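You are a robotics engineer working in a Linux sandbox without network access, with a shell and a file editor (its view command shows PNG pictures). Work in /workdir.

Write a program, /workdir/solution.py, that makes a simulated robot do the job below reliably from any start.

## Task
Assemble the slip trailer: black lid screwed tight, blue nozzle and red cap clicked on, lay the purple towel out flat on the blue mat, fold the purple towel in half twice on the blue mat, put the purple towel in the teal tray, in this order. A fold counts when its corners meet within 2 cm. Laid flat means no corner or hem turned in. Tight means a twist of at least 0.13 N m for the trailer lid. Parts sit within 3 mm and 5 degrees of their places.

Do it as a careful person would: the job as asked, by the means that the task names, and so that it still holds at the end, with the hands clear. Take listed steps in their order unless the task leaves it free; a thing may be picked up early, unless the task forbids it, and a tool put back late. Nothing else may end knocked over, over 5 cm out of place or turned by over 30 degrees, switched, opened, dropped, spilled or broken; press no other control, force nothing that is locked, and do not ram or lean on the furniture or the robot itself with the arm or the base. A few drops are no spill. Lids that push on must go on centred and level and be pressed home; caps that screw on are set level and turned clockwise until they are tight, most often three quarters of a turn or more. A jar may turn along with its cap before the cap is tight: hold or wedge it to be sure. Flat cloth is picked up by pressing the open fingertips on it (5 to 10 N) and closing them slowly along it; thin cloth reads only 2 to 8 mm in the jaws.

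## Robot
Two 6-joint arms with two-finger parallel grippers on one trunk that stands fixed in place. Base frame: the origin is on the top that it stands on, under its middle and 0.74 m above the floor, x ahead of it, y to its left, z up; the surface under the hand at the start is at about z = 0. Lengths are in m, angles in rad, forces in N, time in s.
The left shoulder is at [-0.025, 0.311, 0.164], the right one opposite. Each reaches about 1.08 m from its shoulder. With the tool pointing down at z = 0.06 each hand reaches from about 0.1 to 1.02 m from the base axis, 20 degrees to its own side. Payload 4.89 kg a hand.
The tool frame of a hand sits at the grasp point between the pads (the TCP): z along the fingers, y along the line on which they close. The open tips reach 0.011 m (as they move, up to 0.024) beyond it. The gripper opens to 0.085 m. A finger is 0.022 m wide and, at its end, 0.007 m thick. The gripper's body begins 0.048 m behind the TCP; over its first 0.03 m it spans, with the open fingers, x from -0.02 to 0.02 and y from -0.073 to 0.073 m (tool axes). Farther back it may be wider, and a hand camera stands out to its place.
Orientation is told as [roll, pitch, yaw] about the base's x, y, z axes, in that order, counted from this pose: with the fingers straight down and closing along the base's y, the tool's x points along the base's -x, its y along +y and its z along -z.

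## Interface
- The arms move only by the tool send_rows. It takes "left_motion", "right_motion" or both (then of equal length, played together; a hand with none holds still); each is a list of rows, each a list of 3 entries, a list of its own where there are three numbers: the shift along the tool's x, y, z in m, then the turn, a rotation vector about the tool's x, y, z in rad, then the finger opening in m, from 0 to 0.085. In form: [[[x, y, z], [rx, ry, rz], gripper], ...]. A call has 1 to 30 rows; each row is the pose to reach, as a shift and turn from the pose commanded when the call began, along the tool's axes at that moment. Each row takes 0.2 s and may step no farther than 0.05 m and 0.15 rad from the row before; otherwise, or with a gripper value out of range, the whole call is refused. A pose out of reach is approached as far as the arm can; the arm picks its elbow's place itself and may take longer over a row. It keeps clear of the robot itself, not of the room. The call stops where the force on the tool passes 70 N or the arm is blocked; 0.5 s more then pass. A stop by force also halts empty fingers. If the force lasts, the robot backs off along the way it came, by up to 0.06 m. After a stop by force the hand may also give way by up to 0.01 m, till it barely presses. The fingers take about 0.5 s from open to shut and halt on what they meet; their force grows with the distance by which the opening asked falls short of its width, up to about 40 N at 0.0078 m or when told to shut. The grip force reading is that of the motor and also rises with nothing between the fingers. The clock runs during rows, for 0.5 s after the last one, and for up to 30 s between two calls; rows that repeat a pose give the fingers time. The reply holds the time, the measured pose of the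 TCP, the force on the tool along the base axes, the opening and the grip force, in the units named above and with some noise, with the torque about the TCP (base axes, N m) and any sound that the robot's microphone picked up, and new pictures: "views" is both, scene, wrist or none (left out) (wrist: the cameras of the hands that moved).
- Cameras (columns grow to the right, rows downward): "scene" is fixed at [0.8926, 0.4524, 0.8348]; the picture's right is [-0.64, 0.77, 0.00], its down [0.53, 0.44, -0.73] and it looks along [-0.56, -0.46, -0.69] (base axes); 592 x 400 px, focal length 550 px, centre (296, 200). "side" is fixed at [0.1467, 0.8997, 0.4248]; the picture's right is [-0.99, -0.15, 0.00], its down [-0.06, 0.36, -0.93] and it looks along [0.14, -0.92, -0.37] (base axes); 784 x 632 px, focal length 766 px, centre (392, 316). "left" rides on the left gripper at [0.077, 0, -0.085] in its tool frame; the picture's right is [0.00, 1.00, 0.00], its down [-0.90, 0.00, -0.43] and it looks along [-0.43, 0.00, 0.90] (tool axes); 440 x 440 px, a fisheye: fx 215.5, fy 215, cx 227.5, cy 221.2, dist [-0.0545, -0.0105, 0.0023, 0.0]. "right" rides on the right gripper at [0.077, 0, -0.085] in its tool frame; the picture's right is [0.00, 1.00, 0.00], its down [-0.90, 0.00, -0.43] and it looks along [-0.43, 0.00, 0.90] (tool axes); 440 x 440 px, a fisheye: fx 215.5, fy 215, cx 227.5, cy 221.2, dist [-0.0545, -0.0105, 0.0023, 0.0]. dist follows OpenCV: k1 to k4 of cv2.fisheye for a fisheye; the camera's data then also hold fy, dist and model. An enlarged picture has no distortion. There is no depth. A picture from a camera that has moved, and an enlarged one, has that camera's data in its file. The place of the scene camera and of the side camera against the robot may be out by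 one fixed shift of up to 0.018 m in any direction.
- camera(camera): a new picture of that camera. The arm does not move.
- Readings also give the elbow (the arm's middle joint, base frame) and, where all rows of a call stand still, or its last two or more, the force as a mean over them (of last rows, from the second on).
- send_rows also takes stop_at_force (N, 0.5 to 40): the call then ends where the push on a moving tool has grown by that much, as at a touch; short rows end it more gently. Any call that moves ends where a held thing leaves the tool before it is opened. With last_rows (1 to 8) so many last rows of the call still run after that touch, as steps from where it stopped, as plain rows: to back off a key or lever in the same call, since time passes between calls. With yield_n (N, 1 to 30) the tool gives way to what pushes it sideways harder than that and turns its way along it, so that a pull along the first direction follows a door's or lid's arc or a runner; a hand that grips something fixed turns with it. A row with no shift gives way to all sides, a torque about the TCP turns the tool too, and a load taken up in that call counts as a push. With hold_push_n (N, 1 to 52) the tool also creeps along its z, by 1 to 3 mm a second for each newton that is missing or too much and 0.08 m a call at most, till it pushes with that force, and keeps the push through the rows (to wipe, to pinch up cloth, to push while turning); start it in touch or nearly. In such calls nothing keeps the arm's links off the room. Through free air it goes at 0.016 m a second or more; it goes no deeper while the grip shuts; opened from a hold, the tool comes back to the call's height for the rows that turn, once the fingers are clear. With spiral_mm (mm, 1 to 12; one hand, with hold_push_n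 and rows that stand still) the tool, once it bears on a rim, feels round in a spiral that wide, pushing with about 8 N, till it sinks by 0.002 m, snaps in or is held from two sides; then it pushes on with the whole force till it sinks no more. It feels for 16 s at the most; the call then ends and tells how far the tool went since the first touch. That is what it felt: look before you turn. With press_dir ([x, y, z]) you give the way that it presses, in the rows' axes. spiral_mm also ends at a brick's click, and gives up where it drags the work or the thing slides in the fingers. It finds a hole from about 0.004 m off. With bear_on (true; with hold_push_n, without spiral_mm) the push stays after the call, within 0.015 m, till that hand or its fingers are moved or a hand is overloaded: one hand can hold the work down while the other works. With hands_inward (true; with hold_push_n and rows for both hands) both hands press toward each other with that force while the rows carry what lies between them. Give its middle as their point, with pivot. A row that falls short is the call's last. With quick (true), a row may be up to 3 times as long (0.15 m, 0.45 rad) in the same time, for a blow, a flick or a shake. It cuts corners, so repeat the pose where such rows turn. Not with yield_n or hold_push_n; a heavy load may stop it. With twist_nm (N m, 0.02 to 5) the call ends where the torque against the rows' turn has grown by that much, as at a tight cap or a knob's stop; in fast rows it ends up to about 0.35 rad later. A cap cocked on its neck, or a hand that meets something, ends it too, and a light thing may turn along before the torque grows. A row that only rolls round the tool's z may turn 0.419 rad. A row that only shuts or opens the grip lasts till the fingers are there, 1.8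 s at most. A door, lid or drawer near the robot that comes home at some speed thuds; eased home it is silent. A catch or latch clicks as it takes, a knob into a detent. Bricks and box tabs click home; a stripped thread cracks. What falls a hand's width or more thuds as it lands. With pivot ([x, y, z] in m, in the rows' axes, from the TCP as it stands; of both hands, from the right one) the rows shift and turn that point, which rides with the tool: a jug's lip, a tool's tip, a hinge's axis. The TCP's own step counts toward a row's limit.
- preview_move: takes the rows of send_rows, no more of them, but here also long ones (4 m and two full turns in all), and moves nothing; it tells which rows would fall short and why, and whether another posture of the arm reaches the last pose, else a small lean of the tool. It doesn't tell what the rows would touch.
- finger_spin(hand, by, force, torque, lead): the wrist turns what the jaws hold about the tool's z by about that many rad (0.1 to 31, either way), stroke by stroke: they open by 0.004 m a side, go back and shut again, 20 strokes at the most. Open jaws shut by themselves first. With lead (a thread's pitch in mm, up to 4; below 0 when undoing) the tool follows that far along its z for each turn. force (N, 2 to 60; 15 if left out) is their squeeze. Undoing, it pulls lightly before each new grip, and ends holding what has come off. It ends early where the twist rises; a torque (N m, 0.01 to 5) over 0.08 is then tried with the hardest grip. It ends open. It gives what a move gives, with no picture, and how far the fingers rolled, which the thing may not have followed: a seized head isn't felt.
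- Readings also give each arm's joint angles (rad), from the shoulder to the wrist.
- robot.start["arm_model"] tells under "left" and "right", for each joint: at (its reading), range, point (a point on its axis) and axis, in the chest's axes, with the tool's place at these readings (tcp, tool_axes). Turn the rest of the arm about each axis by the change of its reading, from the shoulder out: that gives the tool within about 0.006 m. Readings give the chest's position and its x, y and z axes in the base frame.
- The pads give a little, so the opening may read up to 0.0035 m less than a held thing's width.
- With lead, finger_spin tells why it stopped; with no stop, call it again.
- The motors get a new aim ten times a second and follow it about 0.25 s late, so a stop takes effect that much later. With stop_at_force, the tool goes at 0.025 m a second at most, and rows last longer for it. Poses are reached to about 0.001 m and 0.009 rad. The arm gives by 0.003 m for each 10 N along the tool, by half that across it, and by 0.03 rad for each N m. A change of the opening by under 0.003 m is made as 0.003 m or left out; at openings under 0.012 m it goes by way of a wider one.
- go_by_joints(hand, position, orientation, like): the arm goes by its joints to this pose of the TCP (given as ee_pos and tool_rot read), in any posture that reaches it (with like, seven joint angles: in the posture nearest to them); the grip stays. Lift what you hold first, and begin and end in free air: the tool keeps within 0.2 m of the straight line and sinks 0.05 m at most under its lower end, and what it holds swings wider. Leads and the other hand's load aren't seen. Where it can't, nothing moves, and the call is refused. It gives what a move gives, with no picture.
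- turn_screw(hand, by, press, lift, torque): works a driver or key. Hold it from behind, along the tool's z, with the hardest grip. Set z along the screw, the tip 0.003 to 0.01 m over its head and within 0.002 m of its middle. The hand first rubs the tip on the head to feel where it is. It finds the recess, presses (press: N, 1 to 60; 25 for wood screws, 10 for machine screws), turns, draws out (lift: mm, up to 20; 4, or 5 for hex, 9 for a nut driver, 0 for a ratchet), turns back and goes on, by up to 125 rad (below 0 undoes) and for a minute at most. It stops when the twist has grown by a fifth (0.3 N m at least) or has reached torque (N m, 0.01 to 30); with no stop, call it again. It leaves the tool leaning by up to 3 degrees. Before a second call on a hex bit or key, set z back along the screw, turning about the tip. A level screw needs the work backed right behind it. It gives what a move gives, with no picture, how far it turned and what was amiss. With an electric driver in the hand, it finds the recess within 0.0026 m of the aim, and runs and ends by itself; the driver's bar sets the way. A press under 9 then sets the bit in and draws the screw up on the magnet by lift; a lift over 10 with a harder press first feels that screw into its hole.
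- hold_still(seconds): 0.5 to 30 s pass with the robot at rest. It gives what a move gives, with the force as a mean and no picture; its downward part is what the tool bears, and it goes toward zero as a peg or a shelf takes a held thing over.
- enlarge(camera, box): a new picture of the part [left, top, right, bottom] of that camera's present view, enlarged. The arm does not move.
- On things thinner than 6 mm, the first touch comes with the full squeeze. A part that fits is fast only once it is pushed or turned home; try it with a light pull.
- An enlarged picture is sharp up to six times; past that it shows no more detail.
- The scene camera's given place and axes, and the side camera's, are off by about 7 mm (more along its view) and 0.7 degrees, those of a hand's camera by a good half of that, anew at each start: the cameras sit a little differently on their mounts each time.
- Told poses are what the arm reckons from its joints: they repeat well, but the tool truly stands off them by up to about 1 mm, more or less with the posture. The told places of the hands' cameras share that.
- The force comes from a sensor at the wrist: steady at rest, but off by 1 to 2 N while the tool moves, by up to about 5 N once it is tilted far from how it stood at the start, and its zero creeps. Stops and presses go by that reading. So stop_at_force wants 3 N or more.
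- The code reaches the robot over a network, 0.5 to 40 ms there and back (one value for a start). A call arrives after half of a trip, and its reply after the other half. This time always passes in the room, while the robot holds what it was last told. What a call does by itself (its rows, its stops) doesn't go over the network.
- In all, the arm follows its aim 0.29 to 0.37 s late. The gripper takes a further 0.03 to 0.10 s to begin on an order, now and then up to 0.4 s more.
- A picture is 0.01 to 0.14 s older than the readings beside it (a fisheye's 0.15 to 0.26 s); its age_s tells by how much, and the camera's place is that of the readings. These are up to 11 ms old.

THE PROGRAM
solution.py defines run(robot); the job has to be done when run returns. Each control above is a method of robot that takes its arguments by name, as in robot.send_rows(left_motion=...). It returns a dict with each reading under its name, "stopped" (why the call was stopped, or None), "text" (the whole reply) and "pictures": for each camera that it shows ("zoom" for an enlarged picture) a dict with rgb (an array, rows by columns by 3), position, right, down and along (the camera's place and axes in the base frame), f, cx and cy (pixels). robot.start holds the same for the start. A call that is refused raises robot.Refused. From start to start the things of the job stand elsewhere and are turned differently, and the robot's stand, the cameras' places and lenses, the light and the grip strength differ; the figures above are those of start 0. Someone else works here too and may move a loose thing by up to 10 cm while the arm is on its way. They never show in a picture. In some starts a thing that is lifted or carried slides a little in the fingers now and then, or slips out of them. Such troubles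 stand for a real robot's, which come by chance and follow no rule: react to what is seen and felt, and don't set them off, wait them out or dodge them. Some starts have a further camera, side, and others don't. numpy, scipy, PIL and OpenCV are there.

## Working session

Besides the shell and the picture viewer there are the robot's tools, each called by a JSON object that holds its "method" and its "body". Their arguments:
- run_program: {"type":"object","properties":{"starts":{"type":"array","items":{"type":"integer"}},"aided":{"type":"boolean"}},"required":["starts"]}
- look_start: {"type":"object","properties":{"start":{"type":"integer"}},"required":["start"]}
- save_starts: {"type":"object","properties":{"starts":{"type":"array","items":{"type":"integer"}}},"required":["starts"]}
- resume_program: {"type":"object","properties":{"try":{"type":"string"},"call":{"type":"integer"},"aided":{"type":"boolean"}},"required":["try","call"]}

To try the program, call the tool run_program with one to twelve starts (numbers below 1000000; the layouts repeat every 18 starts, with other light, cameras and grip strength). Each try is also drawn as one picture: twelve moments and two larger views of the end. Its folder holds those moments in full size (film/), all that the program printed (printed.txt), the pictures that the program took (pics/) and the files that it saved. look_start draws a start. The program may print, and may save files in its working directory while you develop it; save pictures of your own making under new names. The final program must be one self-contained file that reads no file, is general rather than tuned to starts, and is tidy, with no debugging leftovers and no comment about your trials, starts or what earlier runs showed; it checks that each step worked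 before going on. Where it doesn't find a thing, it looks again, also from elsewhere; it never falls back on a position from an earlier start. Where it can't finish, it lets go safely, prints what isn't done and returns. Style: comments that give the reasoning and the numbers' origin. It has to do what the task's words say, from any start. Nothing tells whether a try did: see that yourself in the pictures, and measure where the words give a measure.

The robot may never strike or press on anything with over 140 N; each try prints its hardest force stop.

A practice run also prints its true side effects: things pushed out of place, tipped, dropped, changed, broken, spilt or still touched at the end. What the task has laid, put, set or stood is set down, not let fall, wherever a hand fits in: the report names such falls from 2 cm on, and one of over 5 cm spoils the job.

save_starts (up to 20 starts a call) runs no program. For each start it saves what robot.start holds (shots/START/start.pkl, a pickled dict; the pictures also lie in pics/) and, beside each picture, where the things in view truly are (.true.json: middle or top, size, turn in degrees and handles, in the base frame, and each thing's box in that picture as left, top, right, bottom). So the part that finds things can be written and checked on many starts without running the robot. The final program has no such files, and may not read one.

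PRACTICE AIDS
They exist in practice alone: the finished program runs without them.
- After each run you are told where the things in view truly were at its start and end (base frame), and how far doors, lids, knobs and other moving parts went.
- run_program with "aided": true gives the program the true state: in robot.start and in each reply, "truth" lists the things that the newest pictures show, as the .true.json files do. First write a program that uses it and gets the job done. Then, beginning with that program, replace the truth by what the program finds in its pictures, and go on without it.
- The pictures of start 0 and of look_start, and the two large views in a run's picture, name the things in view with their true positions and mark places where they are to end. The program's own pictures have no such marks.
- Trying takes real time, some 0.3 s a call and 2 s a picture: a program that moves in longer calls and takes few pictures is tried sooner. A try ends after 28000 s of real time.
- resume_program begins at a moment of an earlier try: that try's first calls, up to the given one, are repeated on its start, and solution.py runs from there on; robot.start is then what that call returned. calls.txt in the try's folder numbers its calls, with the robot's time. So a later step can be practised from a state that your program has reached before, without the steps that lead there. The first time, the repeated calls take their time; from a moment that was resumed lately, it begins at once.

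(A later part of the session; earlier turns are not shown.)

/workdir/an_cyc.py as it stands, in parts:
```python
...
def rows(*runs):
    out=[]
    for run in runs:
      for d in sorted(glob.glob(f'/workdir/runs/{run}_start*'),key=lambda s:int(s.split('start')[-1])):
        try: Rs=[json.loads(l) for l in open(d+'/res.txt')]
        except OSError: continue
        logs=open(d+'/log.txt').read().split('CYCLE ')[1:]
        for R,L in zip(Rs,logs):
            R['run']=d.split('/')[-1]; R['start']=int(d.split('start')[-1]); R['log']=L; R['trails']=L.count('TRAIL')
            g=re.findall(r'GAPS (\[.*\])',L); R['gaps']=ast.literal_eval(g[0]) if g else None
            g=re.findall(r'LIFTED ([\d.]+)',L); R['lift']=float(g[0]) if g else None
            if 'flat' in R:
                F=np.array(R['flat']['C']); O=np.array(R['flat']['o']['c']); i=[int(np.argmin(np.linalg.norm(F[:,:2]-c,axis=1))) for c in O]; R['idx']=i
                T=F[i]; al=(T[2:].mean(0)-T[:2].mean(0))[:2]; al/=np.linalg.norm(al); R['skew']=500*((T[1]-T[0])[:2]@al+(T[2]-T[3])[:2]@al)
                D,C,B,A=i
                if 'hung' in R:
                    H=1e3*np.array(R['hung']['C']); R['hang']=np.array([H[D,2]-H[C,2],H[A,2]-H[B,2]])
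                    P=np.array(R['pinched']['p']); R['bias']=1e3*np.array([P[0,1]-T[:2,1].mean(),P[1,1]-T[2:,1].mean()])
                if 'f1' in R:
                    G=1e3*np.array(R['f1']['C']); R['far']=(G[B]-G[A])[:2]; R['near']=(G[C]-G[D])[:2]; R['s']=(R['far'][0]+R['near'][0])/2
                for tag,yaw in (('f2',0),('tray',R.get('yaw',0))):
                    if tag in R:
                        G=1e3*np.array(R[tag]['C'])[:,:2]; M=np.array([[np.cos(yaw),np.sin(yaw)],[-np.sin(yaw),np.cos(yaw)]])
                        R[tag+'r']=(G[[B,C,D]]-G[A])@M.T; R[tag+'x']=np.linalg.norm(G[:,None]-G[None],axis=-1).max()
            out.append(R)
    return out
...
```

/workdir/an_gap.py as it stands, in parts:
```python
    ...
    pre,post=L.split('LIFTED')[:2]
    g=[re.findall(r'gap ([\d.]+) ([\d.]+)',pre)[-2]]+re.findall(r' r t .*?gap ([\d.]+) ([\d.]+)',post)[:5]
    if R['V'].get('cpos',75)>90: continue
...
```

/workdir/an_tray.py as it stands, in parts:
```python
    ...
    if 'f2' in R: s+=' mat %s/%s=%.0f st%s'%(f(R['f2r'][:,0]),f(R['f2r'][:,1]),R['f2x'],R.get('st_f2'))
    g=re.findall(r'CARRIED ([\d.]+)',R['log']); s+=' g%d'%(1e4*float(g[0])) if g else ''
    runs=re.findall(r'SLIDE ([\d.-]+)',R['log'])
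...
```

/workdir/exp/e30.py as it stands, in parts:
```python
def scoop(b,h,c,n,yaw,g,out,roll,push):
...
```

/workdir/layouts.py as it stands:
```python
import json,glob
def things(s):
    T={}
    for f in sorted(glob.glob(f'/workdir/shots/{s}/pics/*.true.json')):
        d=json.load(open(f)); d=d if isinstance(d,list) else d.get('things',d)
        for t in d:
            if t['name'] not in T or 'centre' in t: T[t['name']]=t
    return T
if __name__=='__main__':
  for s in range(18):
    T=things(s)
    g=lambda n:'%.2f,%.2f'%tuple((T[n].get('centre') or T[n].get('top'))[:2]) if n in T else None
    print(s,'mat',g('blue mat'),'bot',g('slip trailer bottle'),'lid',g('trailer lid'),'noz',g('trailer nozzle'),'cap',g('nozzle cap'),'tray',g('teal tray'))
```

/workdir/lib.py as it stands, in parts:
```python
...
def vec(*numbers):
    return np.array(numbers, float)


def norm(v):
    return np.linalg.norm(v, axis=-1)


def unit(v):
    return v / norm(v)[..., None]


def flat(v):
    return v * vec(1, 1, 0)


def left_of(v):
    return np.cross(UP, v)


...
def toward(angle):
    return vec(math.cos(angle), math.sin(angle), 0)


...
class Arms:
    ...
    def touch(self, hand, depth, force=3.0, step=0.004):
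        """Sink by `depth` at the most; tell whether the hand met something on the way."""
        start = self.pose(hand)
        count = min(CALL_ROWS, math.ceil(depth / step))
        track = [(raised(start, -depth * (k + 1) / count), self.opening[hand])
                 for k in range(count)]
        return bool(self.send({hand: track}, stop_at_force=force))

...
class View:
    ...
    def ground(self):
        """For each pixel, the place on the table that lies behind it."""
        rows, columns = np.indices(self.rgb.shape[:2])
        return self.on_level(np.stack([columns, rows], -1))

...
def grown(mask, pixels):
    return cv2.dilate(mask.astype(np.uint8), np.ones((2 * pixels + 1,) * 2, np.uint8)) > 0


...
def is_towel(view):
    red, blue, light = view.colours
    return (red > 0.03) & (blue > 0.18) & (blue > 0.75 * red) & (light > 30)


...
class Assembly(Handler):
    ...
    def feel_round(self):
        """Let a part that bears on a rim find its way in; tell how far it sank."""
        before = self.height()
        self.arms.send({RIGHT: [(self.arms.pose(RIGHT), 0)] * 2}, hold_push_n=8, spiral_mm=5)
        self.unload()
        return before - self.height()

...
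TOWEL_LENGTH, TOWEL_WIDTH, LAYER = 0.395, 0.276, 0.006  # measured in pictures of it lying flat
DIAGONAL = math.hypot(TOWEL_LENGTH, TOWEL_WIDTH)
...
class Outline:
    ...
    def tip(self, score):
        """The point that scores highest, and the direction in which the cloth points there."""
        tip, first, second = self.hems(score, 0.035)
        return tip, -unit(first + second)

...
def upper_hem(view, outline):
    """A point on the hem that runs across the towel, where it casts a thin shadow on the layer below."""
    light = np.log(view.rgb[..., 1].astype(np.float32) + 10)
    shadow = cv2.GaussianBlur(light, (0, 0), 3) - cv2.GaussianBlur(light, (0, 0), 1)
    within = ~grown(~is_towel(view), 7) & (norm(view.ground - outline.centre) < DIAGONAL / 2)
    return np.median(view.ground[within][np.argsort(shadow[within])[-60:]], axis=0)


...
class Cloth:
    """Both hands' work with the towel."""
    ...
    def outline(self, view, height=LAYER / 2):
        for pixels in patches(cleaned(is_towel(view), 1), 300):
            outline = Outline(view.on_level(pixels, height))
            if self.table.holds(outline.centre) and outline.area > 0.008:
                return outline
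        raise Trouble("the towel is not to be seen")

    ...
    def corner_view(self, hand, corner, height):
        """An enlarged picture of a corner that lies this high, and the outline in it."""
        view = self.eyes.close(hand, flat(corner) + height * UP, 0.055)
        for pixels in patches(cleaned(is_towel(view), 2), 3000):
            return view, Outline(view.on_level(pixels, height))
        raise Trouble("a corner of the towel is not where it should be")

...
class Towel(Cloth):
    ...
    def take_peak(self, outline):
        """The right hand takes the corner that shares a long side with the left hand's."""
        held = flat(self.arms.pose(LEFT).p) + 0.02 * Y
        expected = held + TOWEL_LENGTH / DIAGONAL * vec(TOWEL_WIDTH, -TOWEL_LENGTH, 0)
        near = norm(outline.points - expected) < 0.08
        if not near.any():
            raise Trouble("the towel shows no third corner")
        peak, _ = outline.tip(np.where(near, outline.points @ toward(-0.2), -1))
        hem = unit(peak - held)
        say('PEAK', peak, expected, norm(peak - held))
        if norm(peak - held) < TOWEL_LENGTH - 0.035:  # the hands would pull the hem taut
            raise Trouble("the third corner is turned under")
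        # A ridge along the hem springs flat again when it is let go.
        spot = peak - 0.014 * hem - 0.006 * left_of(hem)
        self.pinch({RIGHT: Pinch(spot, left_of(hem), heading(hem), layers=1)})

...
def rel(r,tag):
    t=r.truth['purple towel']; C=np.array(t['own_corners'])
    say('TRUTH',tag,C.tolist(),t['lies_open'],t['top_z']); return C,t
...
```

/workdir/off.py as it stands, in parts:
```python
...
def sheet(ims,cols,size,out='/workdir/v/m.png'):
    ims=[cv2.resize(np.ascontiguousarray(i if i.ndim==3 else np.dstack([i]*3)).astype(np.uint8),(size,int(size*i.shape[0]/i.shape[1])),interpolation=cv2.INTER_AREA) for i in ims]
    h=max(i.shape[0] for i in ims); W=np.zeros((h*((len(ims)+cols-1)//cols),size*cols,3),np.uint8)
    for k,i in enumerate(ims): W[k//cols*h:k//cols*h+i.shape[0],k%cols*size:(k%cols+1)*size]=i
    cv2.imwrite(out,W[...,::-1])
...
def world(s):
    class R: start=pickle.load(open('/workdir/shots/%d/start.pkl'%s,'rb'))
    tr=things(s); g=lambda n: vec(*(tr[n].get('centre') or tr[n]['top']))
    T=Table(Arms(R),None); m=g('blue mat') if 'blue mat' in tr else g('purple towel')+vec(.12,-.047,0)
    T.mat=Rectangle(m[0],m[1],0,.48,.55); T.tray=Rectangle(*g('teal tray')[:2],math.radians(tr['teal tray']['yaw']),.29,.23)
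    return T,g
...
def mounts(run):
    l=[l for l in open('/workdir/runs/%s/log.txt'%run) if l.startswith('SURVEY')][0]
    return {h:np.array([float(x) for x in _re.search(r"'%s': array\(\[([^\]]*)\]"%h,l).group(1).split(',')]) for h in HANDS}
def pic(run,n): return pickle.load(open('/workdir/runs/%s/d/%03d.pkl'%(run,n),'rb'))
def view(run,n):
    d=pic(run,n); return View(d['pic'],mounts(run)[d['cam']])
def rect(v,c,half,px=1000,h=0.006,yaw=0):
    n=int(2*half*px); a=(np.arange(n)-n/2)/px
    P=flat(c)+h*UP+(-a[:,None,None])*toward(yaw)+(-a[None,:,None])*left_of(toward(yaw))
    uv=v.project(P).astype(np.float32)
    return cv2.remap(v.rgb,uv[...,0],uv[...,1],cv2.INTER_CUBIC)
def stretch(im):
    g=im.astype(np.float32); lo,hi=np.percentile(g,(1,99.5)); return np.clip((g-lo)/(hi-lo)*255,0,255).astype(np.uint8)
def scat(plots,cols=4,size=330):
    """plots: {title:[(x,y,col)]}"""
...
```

```bash
cd /workdir; cat > /tmp/p1.py <<'E'
from off import *
import re
ims=[]
for f in sorted(glob.glob('runs/092*/log.txt')):
    run=f.split('/')[1]; L=open(f).read().split('\n'); cyc=0
    for i,l in enumerate(L):
        if l.startswith('CYCLE'): cyc=int(l.split()[1])
        if l.startswith('TROUBLE') and 'third corner' in l:
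            n=[int(x.split()[0]) for x in L[:i] if re.match(r"\d+ camera",x)][-1]
            tr=[x for x in L[:i] if x.startswith('TRAIL')][-1].split()[-1][:5]
            td=[x.split()[1][0]+x.split()[2]+':'+x.split()[4] for x in L[:i] if x.startswith('TRIED')][-2:]
            pk=L[i-1].split()[-1][:5] if L[i-1].startswith('PEAK') else '-'
            d=pic(run,n); C=np.array(d['truth']['purple towel']['own_corners'])
            v=view(run,n); c=vec(*d['truth']['purple towel']['centre'])
            im=stretch(rect(v,c,0.29,540)).copy()
            for k,p in enumerate(C): cv2.putText(im,str(k),(int(156-(p[1]-c[1])*540)-5,int(156-(p[0]-c[0])*540)+5),0,.6,(255,255,0),2)
            cv2.putText(im,'%s.%d tr%s pk%s'%(run[-3:],cyc,tr,pk),(5,20),0,.55,(255,255,255),2); cv2.putText(im,' '.join(td),(5,300),0,.5,(255,255,255),1); ims.append(im)
sheet(ims,4,313)
E
./py /tmp/p1.py; grep -h "^PEAK" runs/09[012]*/log.txt | awk '{print substr($NF,1,5)}' | sort | tr '\n' ' '
```

```text
0.331 0.332 0.333 0.338 0.346 0.346 0.348 0.356 0.368 0.368 0.370 0.370 0.370 0.375 0.377 0.378 0.379 0.379 0.379 0.380 0.380 0.380 0.380 0.380 0.381 0.381 0.381 0.381 0.382 0.382 0.382 0.382 0.382 0.382 0.382 0.382 0.382 0.382 0.383 0.383 0.383 0.383 0.383 0.383 0.383 0.383 0.383 0.383 0.384 0.384 0.384 0.384 0.384 0.384 0.384 0.384 0.384 0.384 0.385 0.385 0.385 0.385 0.386 0.386 0.386 0.386 0.386 0.386 0.387 0.387 0.387 0.387 0.387 0.391 0.405 
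```

View /workdir/v/m.png

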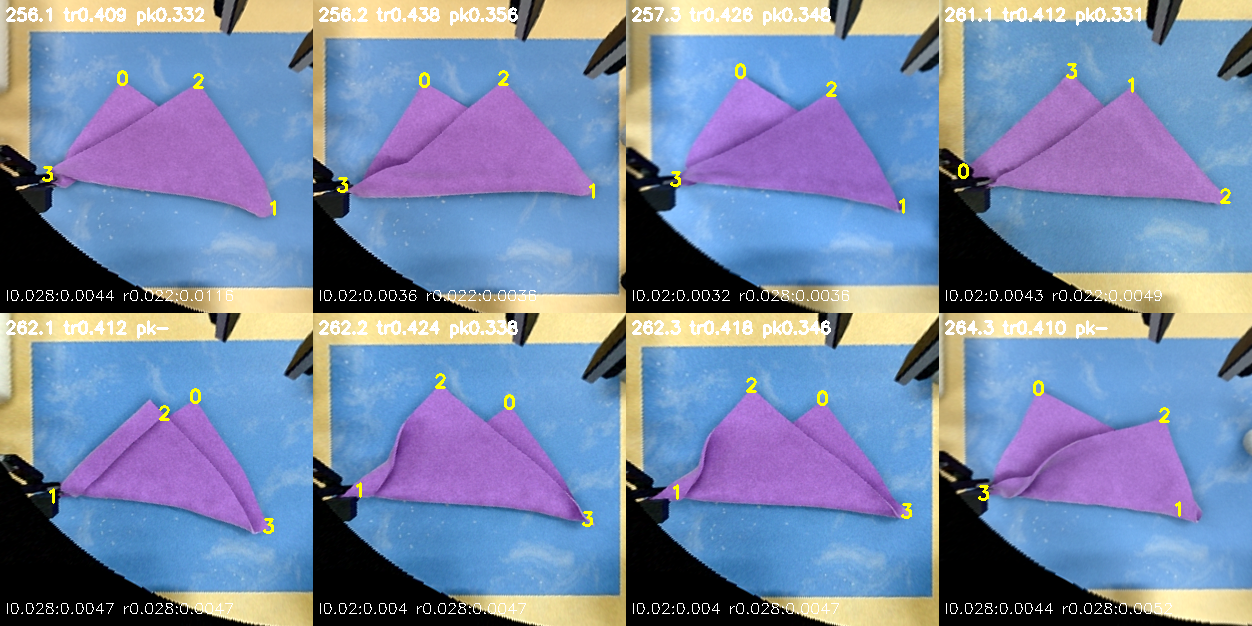

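```bash
cd /workdir && cat > /tmp/st.py <<'E'
from an_cyc import *
Rs=rows(*['%03d'%k for k in range(83,93)])
first=[]; out=[]
for R in Rs:
    L=R['log']; ev=re.findall(r'(?m)^(TRAIL|PEAK|HEM).* ([\d.e-]+)$',L)
    if not any(e[0]=='HEM' for e in ev): continue
    k=max(i for i,e in enumerate(ev) if e[0]=='HEM'); tr=float(ev[k-1][1]); pk=[float(e[1]) for e in ev[k:] if e[0]=='PEAK']
    e=R.get('err','ok'); 
    if 'HEM' in L and float(ev[k][1])<-0.02: continue
    res='ok' if ('flat' in R and not e.startswith(('f1','f2'))) or 'forced' in e else 'F'+e[1] if e.startswith(('f1','f2')) else 'notflat' if 'lie flat' in e else 'third' if 'third' in e else 'lost' if 'hold' in e or 'held' in e else 'other'
    g=re.findall(r'TOOK left ([\d.]+)',L)
    (first if R['cycle']==0 else out).append((tr,pk[0] if pk else 0,res,float(g[-1]) if g else 0))
print('first',np.percentile([x[0] for x in first],[0,2,10,50,90,100]).round(3),[x for x in first if x[2]!='ok'])
out.sort()
print('  '.join('%d/%d/g%d:%s'%(1e3*a,1e3*b,1e4*g,c) for a,b,c,g in out))
E
./py /tmp/st.py
```

```text
first [0.426 0.427 0.439 0.458 0.462 0.465] [(0.45779016284322305, 0.3828107921121541, 'F2', 0.0041), (0.4557058744712443, 0, 'third', 0.0036), (0.45990056257569883, 0.3220814818942633, 'notflat', 0.0049)]
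409/332/g44:third  409/368/g42:ok  410/0/g44:third  412/0/g47:third  412/331/g43:third  415/379/g45:ok  416/405/g40:notflat  416/370/g44:F2  418/346/g71:F2  418/383/g47:ok  418/346/g40:third  419/370/g49:other  419/385/g40:ok  420/386/g47:ok  422/375/g68:ok  423/374/g47:notflat  424/378/g77:ok  424/338/g40:third  424/379/g79:notflat  426/348/g32:third  428/386/g43:F2  429/383/g52:ok  430/387/g44:ok  430/333/g95:other  430/370/g75:notflat  431/379/g88:notflat  431/386/g43:ok  432/390/g56:ok  433/393/g64:ok  434/380/g46:ok  434/387/g49:ok  435/382/g40:ok  436/378/g35:notflat  436/383/g36:ok  436/363/g32:ok  437/387/g64:notflat  438/356/g36:third  440/379/g44:ok  441/387/g40:ok  441/376/g45:ok  442/390/g45:ok  444/368/g36:ok  445/389/g36:ok  445/384/g43:ok  446/380/g65:ok  446/375/g57:ok  446/384/g60:notflat  447/388/g56:notflat  447/387/g59:ok  447/381/g44:ok  448/393/g38:ok  449/391/g35:ok  449/382/g40:notflat  449/377/g46:F2  450/384/g43:ok  450/386/g47:ok  452/384/g40:ok  453/386/g43:lost  453/385/g44:ok  456/379/g40:notflat  457/387/g38:ok  458/381/g43:ok  459/385/g44:ok  459/387/g47:F2  468/388/g44:ok
```

```bash
cd /workdir && cat > /tmp/st.py <<'E'
from an_cyc import *
Rs=rows(*['%03d'%k for k in range(78,93)])
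out=[]
for R in Rs:
    L=R['log']
    if 'LIFTED' not in L or R['V'].get('cgap') : continue
    pre=L[:L.index('LIFTED')].split('\n')
    i=[k for k,l in enumerate(pre) if 'hold_push_n' in l][-1]; hp=pre[i]; tc=[l for l in pre[:i] if 'stop_at_force' in l][-1]
    P=lambda l:np.array([float(x) for x in re.search(r't [\d.]+ \[([^\]]*)\]',l).group(1).split(',')])
    m=re.search(r'gap ([\d.]+) ([\d.]+)',hp)
    li=float(re.search(r'LIFTED ([\d.]+)',L)[1]); ca=re.search(r'CARRIED ([\d.]+)',L)
    G=np.array(R['f2']['C']); D,C,B,A=R['idx']; p0=P(tc); p1=P(hp)
    t=R.get('trays',[R.get('tray')])[0]; s=0
    if t: T=1e3*np.array(t['C'])[:,:2]; s=np.linalg.norm(T[:,None]-T[None],axis=-1).max()
    bad='slipped' in R.get('err','') or s>30
    out.append((bad,1e3*(p0[1]-G[[A,B,C,D],1]),1e3*(p0[0]-G[A,0]),1e3*p0[2],1e3*(p1-p0),1e4*float(m[1]),float(m[2]),1e4*li,1e4*float(ca[1]) if ca else 0,s,R['run'][:3]+R['run'][9:]+'.%d'%R['cycle'],R['f2']['o']['c']))
print(len(out))
for o in out:
    if o[0]: print(o[10],'y-ABCD',f(o[1]),'x-A %.0f z %.1f move'%(o[2],o[3]),f(o[4]),'gap %d F %d lift %d carried %d spread %d'%o[5:10])
ok=[o for o in out if not o[0]]
for q in (2,10,50,90,98): print(q,'y-ABCD',f(np.percentile([o[1] for o in ok],q,axis=0)),'x-A %.0f z %.1f'%(np.percentile([o[2] for o in ok],q),np.percentile([o[3] for o in ok],q)),f(np.percentile([o[4] for o in ok],q,axis=0)),np.percentile([o[5:8] for o in ok],q,axis=0).round(0))
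import pickle; pickle.dump(out,open('/tmp/scoop.pkl','wb'))
from off import scat
c=lambda o:'r' if o[0] else 'g'
scat({'yA vs z':[(o[1][0],o[3],c(o)) for o in out],'yA vs gap':[(o[1][0],o[5],c(o)) for o in out],'yA vs yD':[(o[1][0],o[1][3],c(o)) for o in out],'yB vs yC':[(o[1][1],o[1][2],c(o)) for o in out],'xA vs gap':[(o[2],o[5],c(o)) for o in out],'z vs dz':[(o[3],o[4][2],c(o)) for o in out],'F vs gap':[(o[6],o[5],c(o)) for o in out],'z vs gap':[(o[3],o[5],c(o)) for o in out]},4,320)
E
./py /tmp/st.py
```

```text
128
081122.0 y-ABCD -17,-22,-23,-25 x-A -86 z 30.5 move 2,-29,4 gap 140 F 37 lift 137 carried 0 spread 62
081128.0 y-ABCD -19,-20,-16,-18 x-A -89 z 30.2 move -1,-29,4 gap 132 F 37 lift 127 carried 0 spread 98
081130.0 y-ABCD -15,-20,-21,-21 x-A -87 z 30.0 move 0,-29,2 gap 151 F 25 lift 139 carried 0 spread 62
081131.0 y-ABCD -18,-21,-16,-11 x-A -87 z 30.6 move -1,-29,4 gap 132 F 35 lift 128 carried 0 spread 92
087211.0 y-ABCD -17,-7,-15,-18 x-A -58 z 30.0 move -1,-31,-1 gap 141 F 42 lift 136 carried 0 spread 96
088228.0 y-ABCD -19,-14,-13,-18 x-A -56 z 30.3 move -1,-31,1 gap 137 F 33 lift 84 carried 77 spread 0
088229.0 y-ABCD -22,-20,-17,-23 x-A -59 z 30.0 move 2,-29,5 gap 88 F 33 lift 84 carried 80 spread 0
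091250.0 y-ABCD -18,-16,-18,-18 x-A -61 z 30.7 move 0,-29,3 gap 129 F 22 lift 117 carried 111 spread 32
091253.0 y-ABCD -20,-17,-15,-17 x-A -60 z 30.3 move -1,-30,1 gap 153 F 24 lift 153 carried 85 spread 0
091253.1 y-ABCD -19,-20,-11,-12 x-A -60 z 30.1 move -2,-31,1 gap 173 F 23 lift 173 carried 177 spread 140
092256.3 y-ABCD -18,-12,-20,-24 x-A -57 z 30.2 move 2,-30,1 gap 148 F 31 lift 148 carried 72 spread 0
092257.2 y-ABCD -19,-15,-13,-18 x-A -57 z 30.1 move 0,-30,3 gap 84 F 43 lift 84 carried 76 spread 0
092262.0 y-ABCD -21,-17,-11,-17 x-A -60 z 30.7 move -1,-30,1 gap 155 F 20 lift 155 carried 84 spread 0
2 y-ABCD -23,-23,-22,-23 x-A -74 z 29.4 -2,-31,0 [116.  21. 113.]
10 y-ABCD -21,-21,-20,-21 x-A -65 z 29.7 -1,-30,1 [127.  22. 120.]
50 y-ABCD -19,-18,-17,-18 x-A -61 z 30.3 0,-29,3 [137.  31. 128.]
90 y-ABCD -13,-14,-13,-12 x-A -57 z 31.0 1,-29,5 [156.  40. 144.]
98 y-ABCD -8,-12,-11,-8 x-A -55 z 31.3 1,-28,6 [162.  44. 155.]
```

View /workdir/v/m.png

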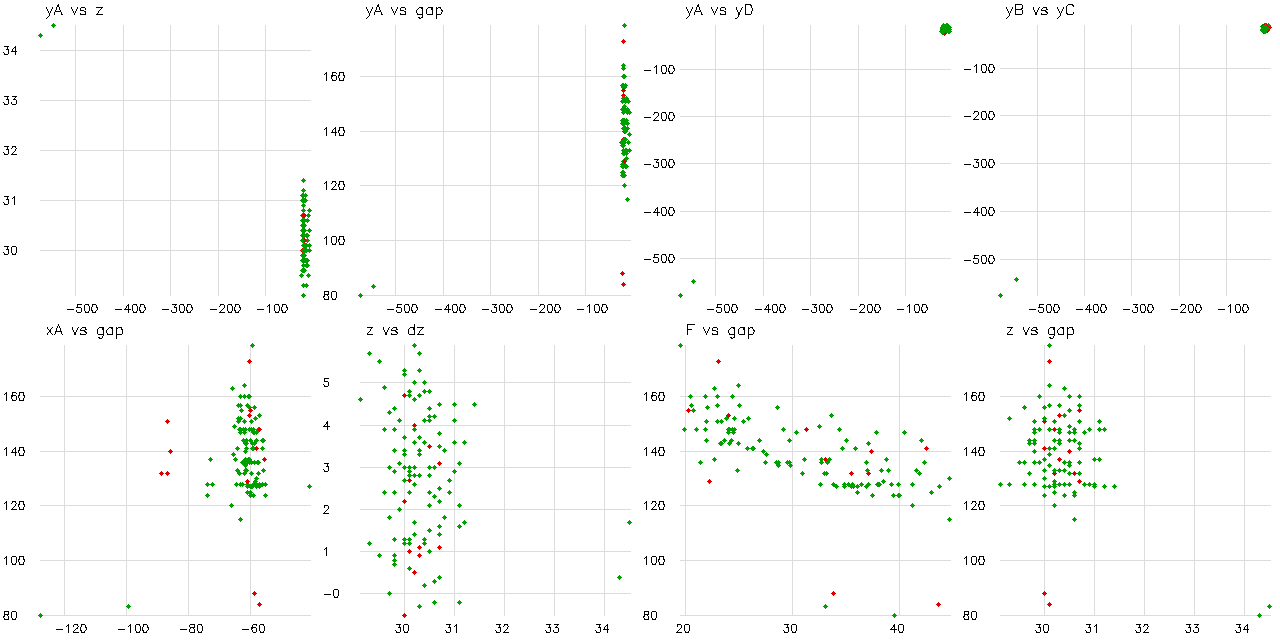

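```bash
cd /workdir && cat > /tmp/p1.py <<'E'
from off import *
import re
ims=[]
def carry(run,cyc):
    L=open('runs/%s/log.txt'%run).read().split('CYCLE ')[1+cyc]
    L=L[L.index('LIFTED'):]; n=int(re.search(r"(\d+) camera",L)[1]); return n,re.search(r'LIFTED ([\d.]+)',L)[1],re.search(r'CARRIED ([\d.]+)',L)[1]
for run,cyc in [('091_start253',0),('091_start253',1),('092_start262',0),('092_start256',3),('092_start257',2),('091_start250',0),('088_start228',0),('088_start229',0),('091_start251',0),('091_start252',0),('091_start254',0),('091_start255',0),('091_start243',0),('091_start244',0),('091_start245',0),('091_start246',0)]:
    n,a,b=carry(run,cyc); im=stretch(pic(run,n)['pic']['rgb'][150:440,85:375]).copy(); cv2.putText(im,'%s.%d %s>%s'%(run[-3:],cyc,a[3:],b[3:]),(3,18),0,.55,(255,255,0),2); ims.append(im)
sheet(ims,4,310)
E
./py /tmp/p1.py
```

```text
(no output)
```

View /workdir/v/m.png

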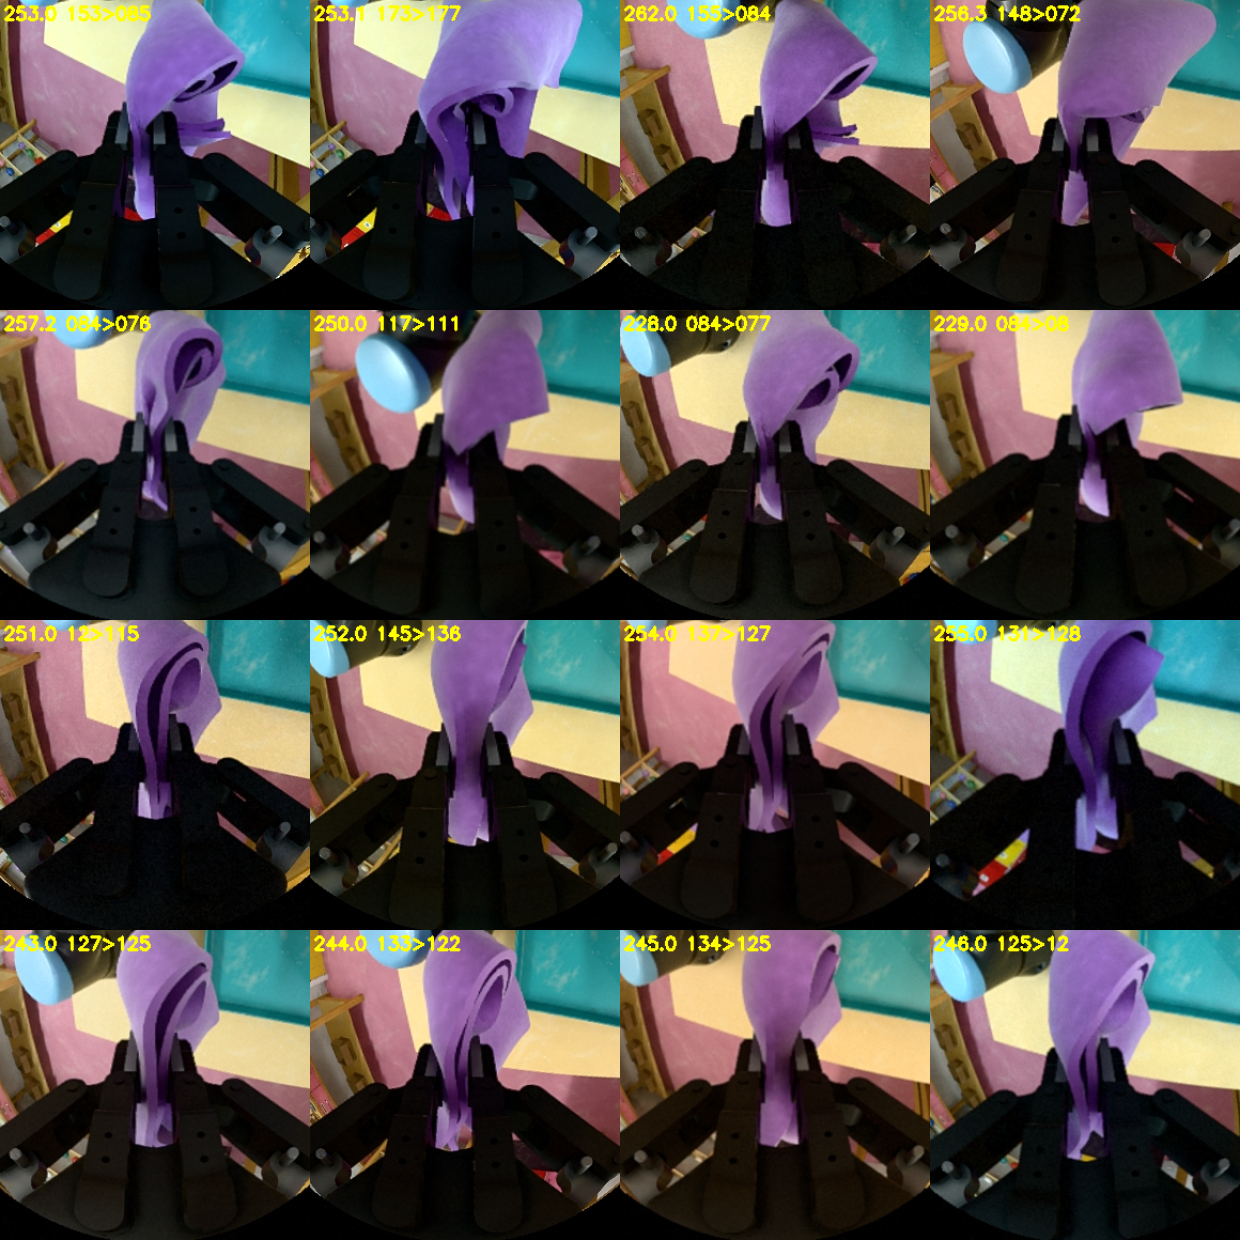

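```bash
cd /workdir && cat > /tmp/p1.py <<'E'
from off import *
import re
ims=[]
for f in sorted(glob.glob('runs/08[4-9]*/log.txt')+glob.glob('runs/09*/log.txt')):
    run=f.split('/')[1]; L=open(f).read().split('\n'); cyc=0
    for i,l in enumerate(L):
        if l.startswith('CYCLE'): cyc=int(l.split()[1])
        if l.startswith('TROUBLE') and ('lie flat' in l or 'not where it' in l):
            ns=[(int(x.split()[0]),x) for x in L[:i] if re.match(r"\d+ camera",x)]
            n2=ns[-1][0]; k=max(j for j in range(i) if L[j].startswith('HEM')) if any(x.startswith('HEM') for x in L[:i]) else None
            if k is None: continue
            n1=[int(x.split()[0]) for x in L[:k] if re.match(r"\d+ camera",x)][-1]
            tr=[x for x in L[:i] if x.startswith('TRAIL')][-1].split()[-1][:5]
            for n in (n1,n2):
                d=pic(run,n); C=np.array(d['truth']['purple towel']['own_corners'])
                v=view(run,n); c=vec(*d['truth']['purple towel']['centre'])
                im=stretch(rect(v,c,0.26,400)).copy()
                for k,p in enumerate(C): cv2.putText(im,str(k),(int(104-(p[1]-c[1])*400)-5,int(104-(p[0]-c[0])*400)+5),0,.45,(255,255,0),1)
                if n==n1: cv2.putText(im,'%s.%d tr%s'%(run[-3:],cyc,tr),(5,15),0,.5,(255,255,255),2)
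                ims.append(im)
print(len(ims)); sheet(ims[-30:],6,208)
E
./py /tmp/p1.py; for s in 259 264; do grep -B12 "TROUBLE the left hand has no" runs/092_start$s/log.txt | grep -E "TRIED|TROUBLE|MISSED| l t" | sed -E 's/\[[^]]*\] F.*gap/gap/' | cut -c1-100; done
```

```text
26
TRIED right 0.022 0.04 0.0068 10.2
395 l t 841.2 [0.5912, 0.2939, 0.2996] gap 0.0029 23.1 
396 l t 843.1 [0.5916, 0.2939, 0.2357] gap 0.0029 22.7 
397 l t 846.7 [0.3518, 0.2935, 0.035] gap 0.0 18.7 
TROUBLE the left hand has no hold of the towel 
443 l t 954.1 [0.551, -0.0359, 0.1988] gap 0.04 0.1 
444 l t 955.1 [0.5511, -0.037, 0.1424] gap 0.04 0.0 
445 l t 957.0 [0.5509, -0.0371, 0.0629] gap 0.04 0.1 
446 l t 959.9 [0.5512, -0.0371, 0.0262] gap 0.04 0.0 {'stop_at_force': 3.0}
447 l t 963.1 [0.5518, -0.0369, 0.0268] gap 0.0036 22.7 {'hold_push_n': 10}
TRIED left 0.02 0.04 0.0036 22.7
448 l t 967.9 [0.3599, 0.1026, 0.5157] gap 0.0032 22.4 
449 l t 971.7 [0.396, 0.016, 0.5176] gap 0.002 22.7 
450 l t 975.6 [0.4204, -0.0755, 0.5203] gap 0.002 23.2 
TROUBLE the left hand has no hold of the towel 
323 l t 691.0 [0.5695, 0.2644, 0.1445] gap 0.0276 0.1 
324 l t 692.9 [0.569, 0.2646, 0.0642] gap 0.0276 0.2 
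325 l t 695.7 [0.5694, 0.2642, 0.0288] gap 0.0276 0.3 {'stop_at_force': 3.0}
326 l t 702.8 [0.5701, 0.264, 0.028] gap 0.0072 3.8 {'hold_push_n': 10}
327 l t 704.8 [0.5703, 0.2641, 0.0297] gap 0.0036 15.2 
TRIED left 0.02 0.028 0.0036 15.2
328 l t 709.8 [0.34, 0.105, 0.5136] gap 0.0024 24.7 
329 l t 713.5 [0.3994, -0.0738, 0.5194] gap 0.0016 24.9 
TROUBLE the left hand has no hold of the towel 
```

View /workdir/v/m.png

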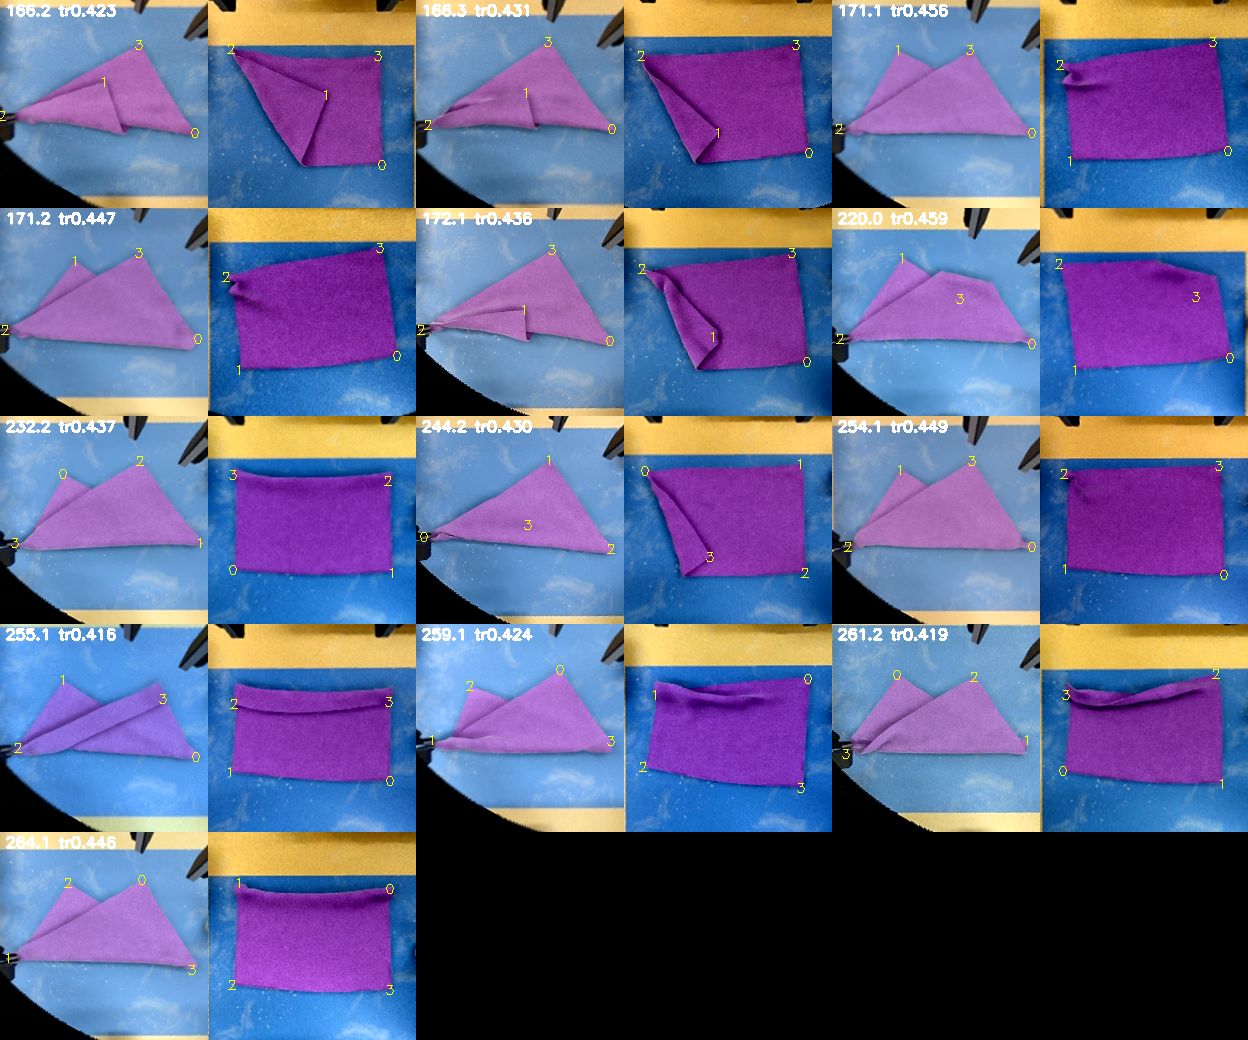

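```bash
cd /workdir && cat > /tmp/st.py <<'E'
import glob,re
from collections import Counter
c=Counter(); seq=[]
for f in sorted(glob.glob('runs/0[89]*/log.txt')):
    L=open(f).read().split('\n')
    for h in 'lr':
        G=[(l.split()[0],float(m[2]),float(m[3]),float(m[1].split(',')[2])) for l in L for m in [re.match(r'\d+ %s t [\d.]+ \[([^\]]*)\].*gap ([\d.]+) ([\d.]+)'%h,l)] if m]
        for k,(n,g,F,z) in enumerate(G):
            if F>12 and g<0.003: c[round(g*1e4)]+=1
            if F>12 and 0.0004<g<0.0021: seq.append((f[5:17],n,[(round(1e4*x[1]),round(x[3],2)) for x in G[k-1:k+2]]))
print(sorted(c.items()))
for s in seq[:30]: print(s)
E
./py /tmp/st.py
cat > /tmp/p2.py <<'E'
from off import *
import re
out=[]
def hem2(view, outline):
    light = np.log(view.rgb[..., 1].astype(np.float32) + 10)
    shadow = cv2.GaussianBlur(light, (0, 0), 3) - cv2.GaussianBlur(light, (0, 0), 1)
    within = ~grown(~is_towel(view), 7) & (norm(view.ground - outline.centre-0.03*X) < 0.1)
    return np.median(view.ground[within][np.argsort(shadow[within])[-30:]], axis=0)
W=Cloth.__new__(Cloth)
class T: holds=staticmethod(lambda c:True)
W.table=T
for f in sorted(glob.glob('runs/08[4-9]*/log.txt')+glob.glob('runs/09*/log.txt')):
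    run=f.split('/')[1]; L=open(f).read().split('\n'); cyc=0
    for i,l in enumerate(L):
        if l.startswith('CYCLE'): cyc=int(l.split()[1])
        if l.startswith('HEM'):
            n=[int(x.split()[0]) for x in L[:i] if re.match(r"\d+ camera",x)][-1]
            v=view(run,n); o=W.outline(v,LAYER); d=pic(run,n); held=flat(vec(*d['last']['left_ee_pos']))+0.02*Y
            a=upper_hem(v,o)-o.centre; b=hem2(v,o)-o.centre
            expected = held + TOWEL_LENGTH / DIAGONAL * vec(TOWEL_WIDTH, -TOWEL_LENGTH, 0)
            near = norm(o.points - expected) < 0.08
            peak=o.tip(np.where(near, o.points @ toward(-0.2), -1))[0]; hem=unit(peak-held)
            left=((o.points-held)@left_of(hem)).max()
            out.append((run,n,cyc,a[1],b[1],norm(peak-held) if near.any() else 0,left,o.area))
pickle.dump(out,open('/tmp/hem.pkl','wb'))
c=lambda o:'g' if o[2]==0 else 'r'
scat({'old vs new':[(o[3],o[4],c(o)) for o in out],'peak vs left':[(max(o[5],.3),o[6],c(o)) for o in out],'area vs left':[(o[7],o[6],c(o)) for o in out]},3,400)
for o in out:
    if (o[3]>-0.02)!=(o[4]>0) or abs(o[4])<0.025 or o[6]<0.045: print(o[:3],np.round(o[3:],3))
E
./py /tmp/p2.py
```

```text
[(0, 2890), (16, 3), (17, 1), (19, 1), (20, 3), (23, 6), (24, 12), (25, 1), (26, 11), (27, 21), (28, 35), (29, 58)]
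('083_start157', '161', [(48, 0.04), (19, 0.52), (400, 0.52)])
('088_start220', '128', [(49, 0.03), (16, 0.34), (409, 0.34)])
('091_start245', '328', [(35, 0.03), (16, 0.52), (397, 0.52)])
('091_start246', '296', [(31, 0.03), (17, 0.51), (396, 0.51)])
('092_start257', '436', [(24, 0.02), (20, 0.02), (400, 0.02)])
('092_start259', '449', [(32, 0.52), (20, 0.52), (20, 0.52)])
('092_start259', '450', [(20, 0.52), (20, 0.52), (400, 0.52)])
('092_start264', '329', [(24, 0.51), (16, 0.52), (404, 0.52)])
('084_start158', 199, 1) [-0.033 -0.017  0.386  0.017  0.053]
('084_start163', 226, 1) [-0.116 -0.007  0.397  0.052  0.062]
('084_start163', 303, 2) [0.041 0.039 0.389 0.01  0.052]
('084_start166', 248, 2) [0.004 0.004 0.374 0.003 0.051]
('084_start166', 356, 3) [ 0.157 -0.008  0.379  0.003  0.051]
('084_start172', 221, 1) [0.032 0.02  0.378 0.007 0.052]
('084_start172', 348, 2) [ 0.104 -0.032  0.377  0.016  0.052]
('090_start233', 384, 2) [0.001 0.001 0.388 0.018 0.048]
('091_start244', 388, 2) [0.082 0.021 0.37  0.002 0.05 ]
('091_start245', 291, 2) [-0.145  0.087  0.374  0.061  0.059]
('091_start251', 233, 1) [0.129 0.082 0.379 0.032 0.064]
('091_start252', 236, 1) [0.131 0.081 0.37  0.019 0.064]
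('092_start256', 143, 1) [-0.153  0.071  0.384  0.034  0.063]
('092_start256', 234, 1) [-0.123  0.     0.355  0.071  0.061]
('092_start261', 195, 1) [-0.142 -0.057  0.386  0.035  0.056]
('092_start262', 330, 2) [ 0.151 -0.076  0.339  0.094  0.056]
('092_start262', 382, 3) [ 0.166 -0.054  0.346  0.083  0.057]
('092_start264', 424, 3) [0.122 0.018 0.    0.355 0.055]
('092_start269', 275, 1) [0.117 0.08  0.392 0.04  0.063]
('092_start270', 255, 1) [0.056 0.059 0.386 0.011 0.05 ]
```

View /workdir/v/m.png

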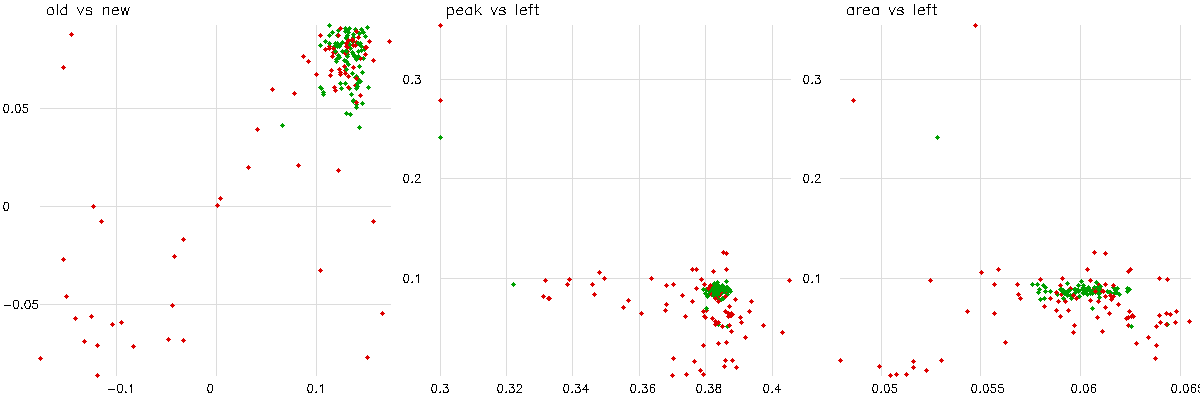

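```bash
cd /workdir && cat > /tmp/p1.py <<'E'
from off import *
ims=[]
for run,n in [('091_start245',291),('092_start256',143),('092_start256',234),('084_start163',226),('091_start252',236),('091_start251',233),('092_start270',255),('084_start163',303)]:
    d=pic(run,n); v=view(run,n); c=vec(*d['truth']['purple towel']['centre'])
    im=stretch(rect(v,c,0.27,560)).copy(); cv2.putText(im,'%s %d'%(run[-3:],n),(5,15),0,.5,(255,255,255),2); ims.append(im)
sheet(ims,4,300)
E
./py /tmp/p1.py
```

```text
(no output)
```

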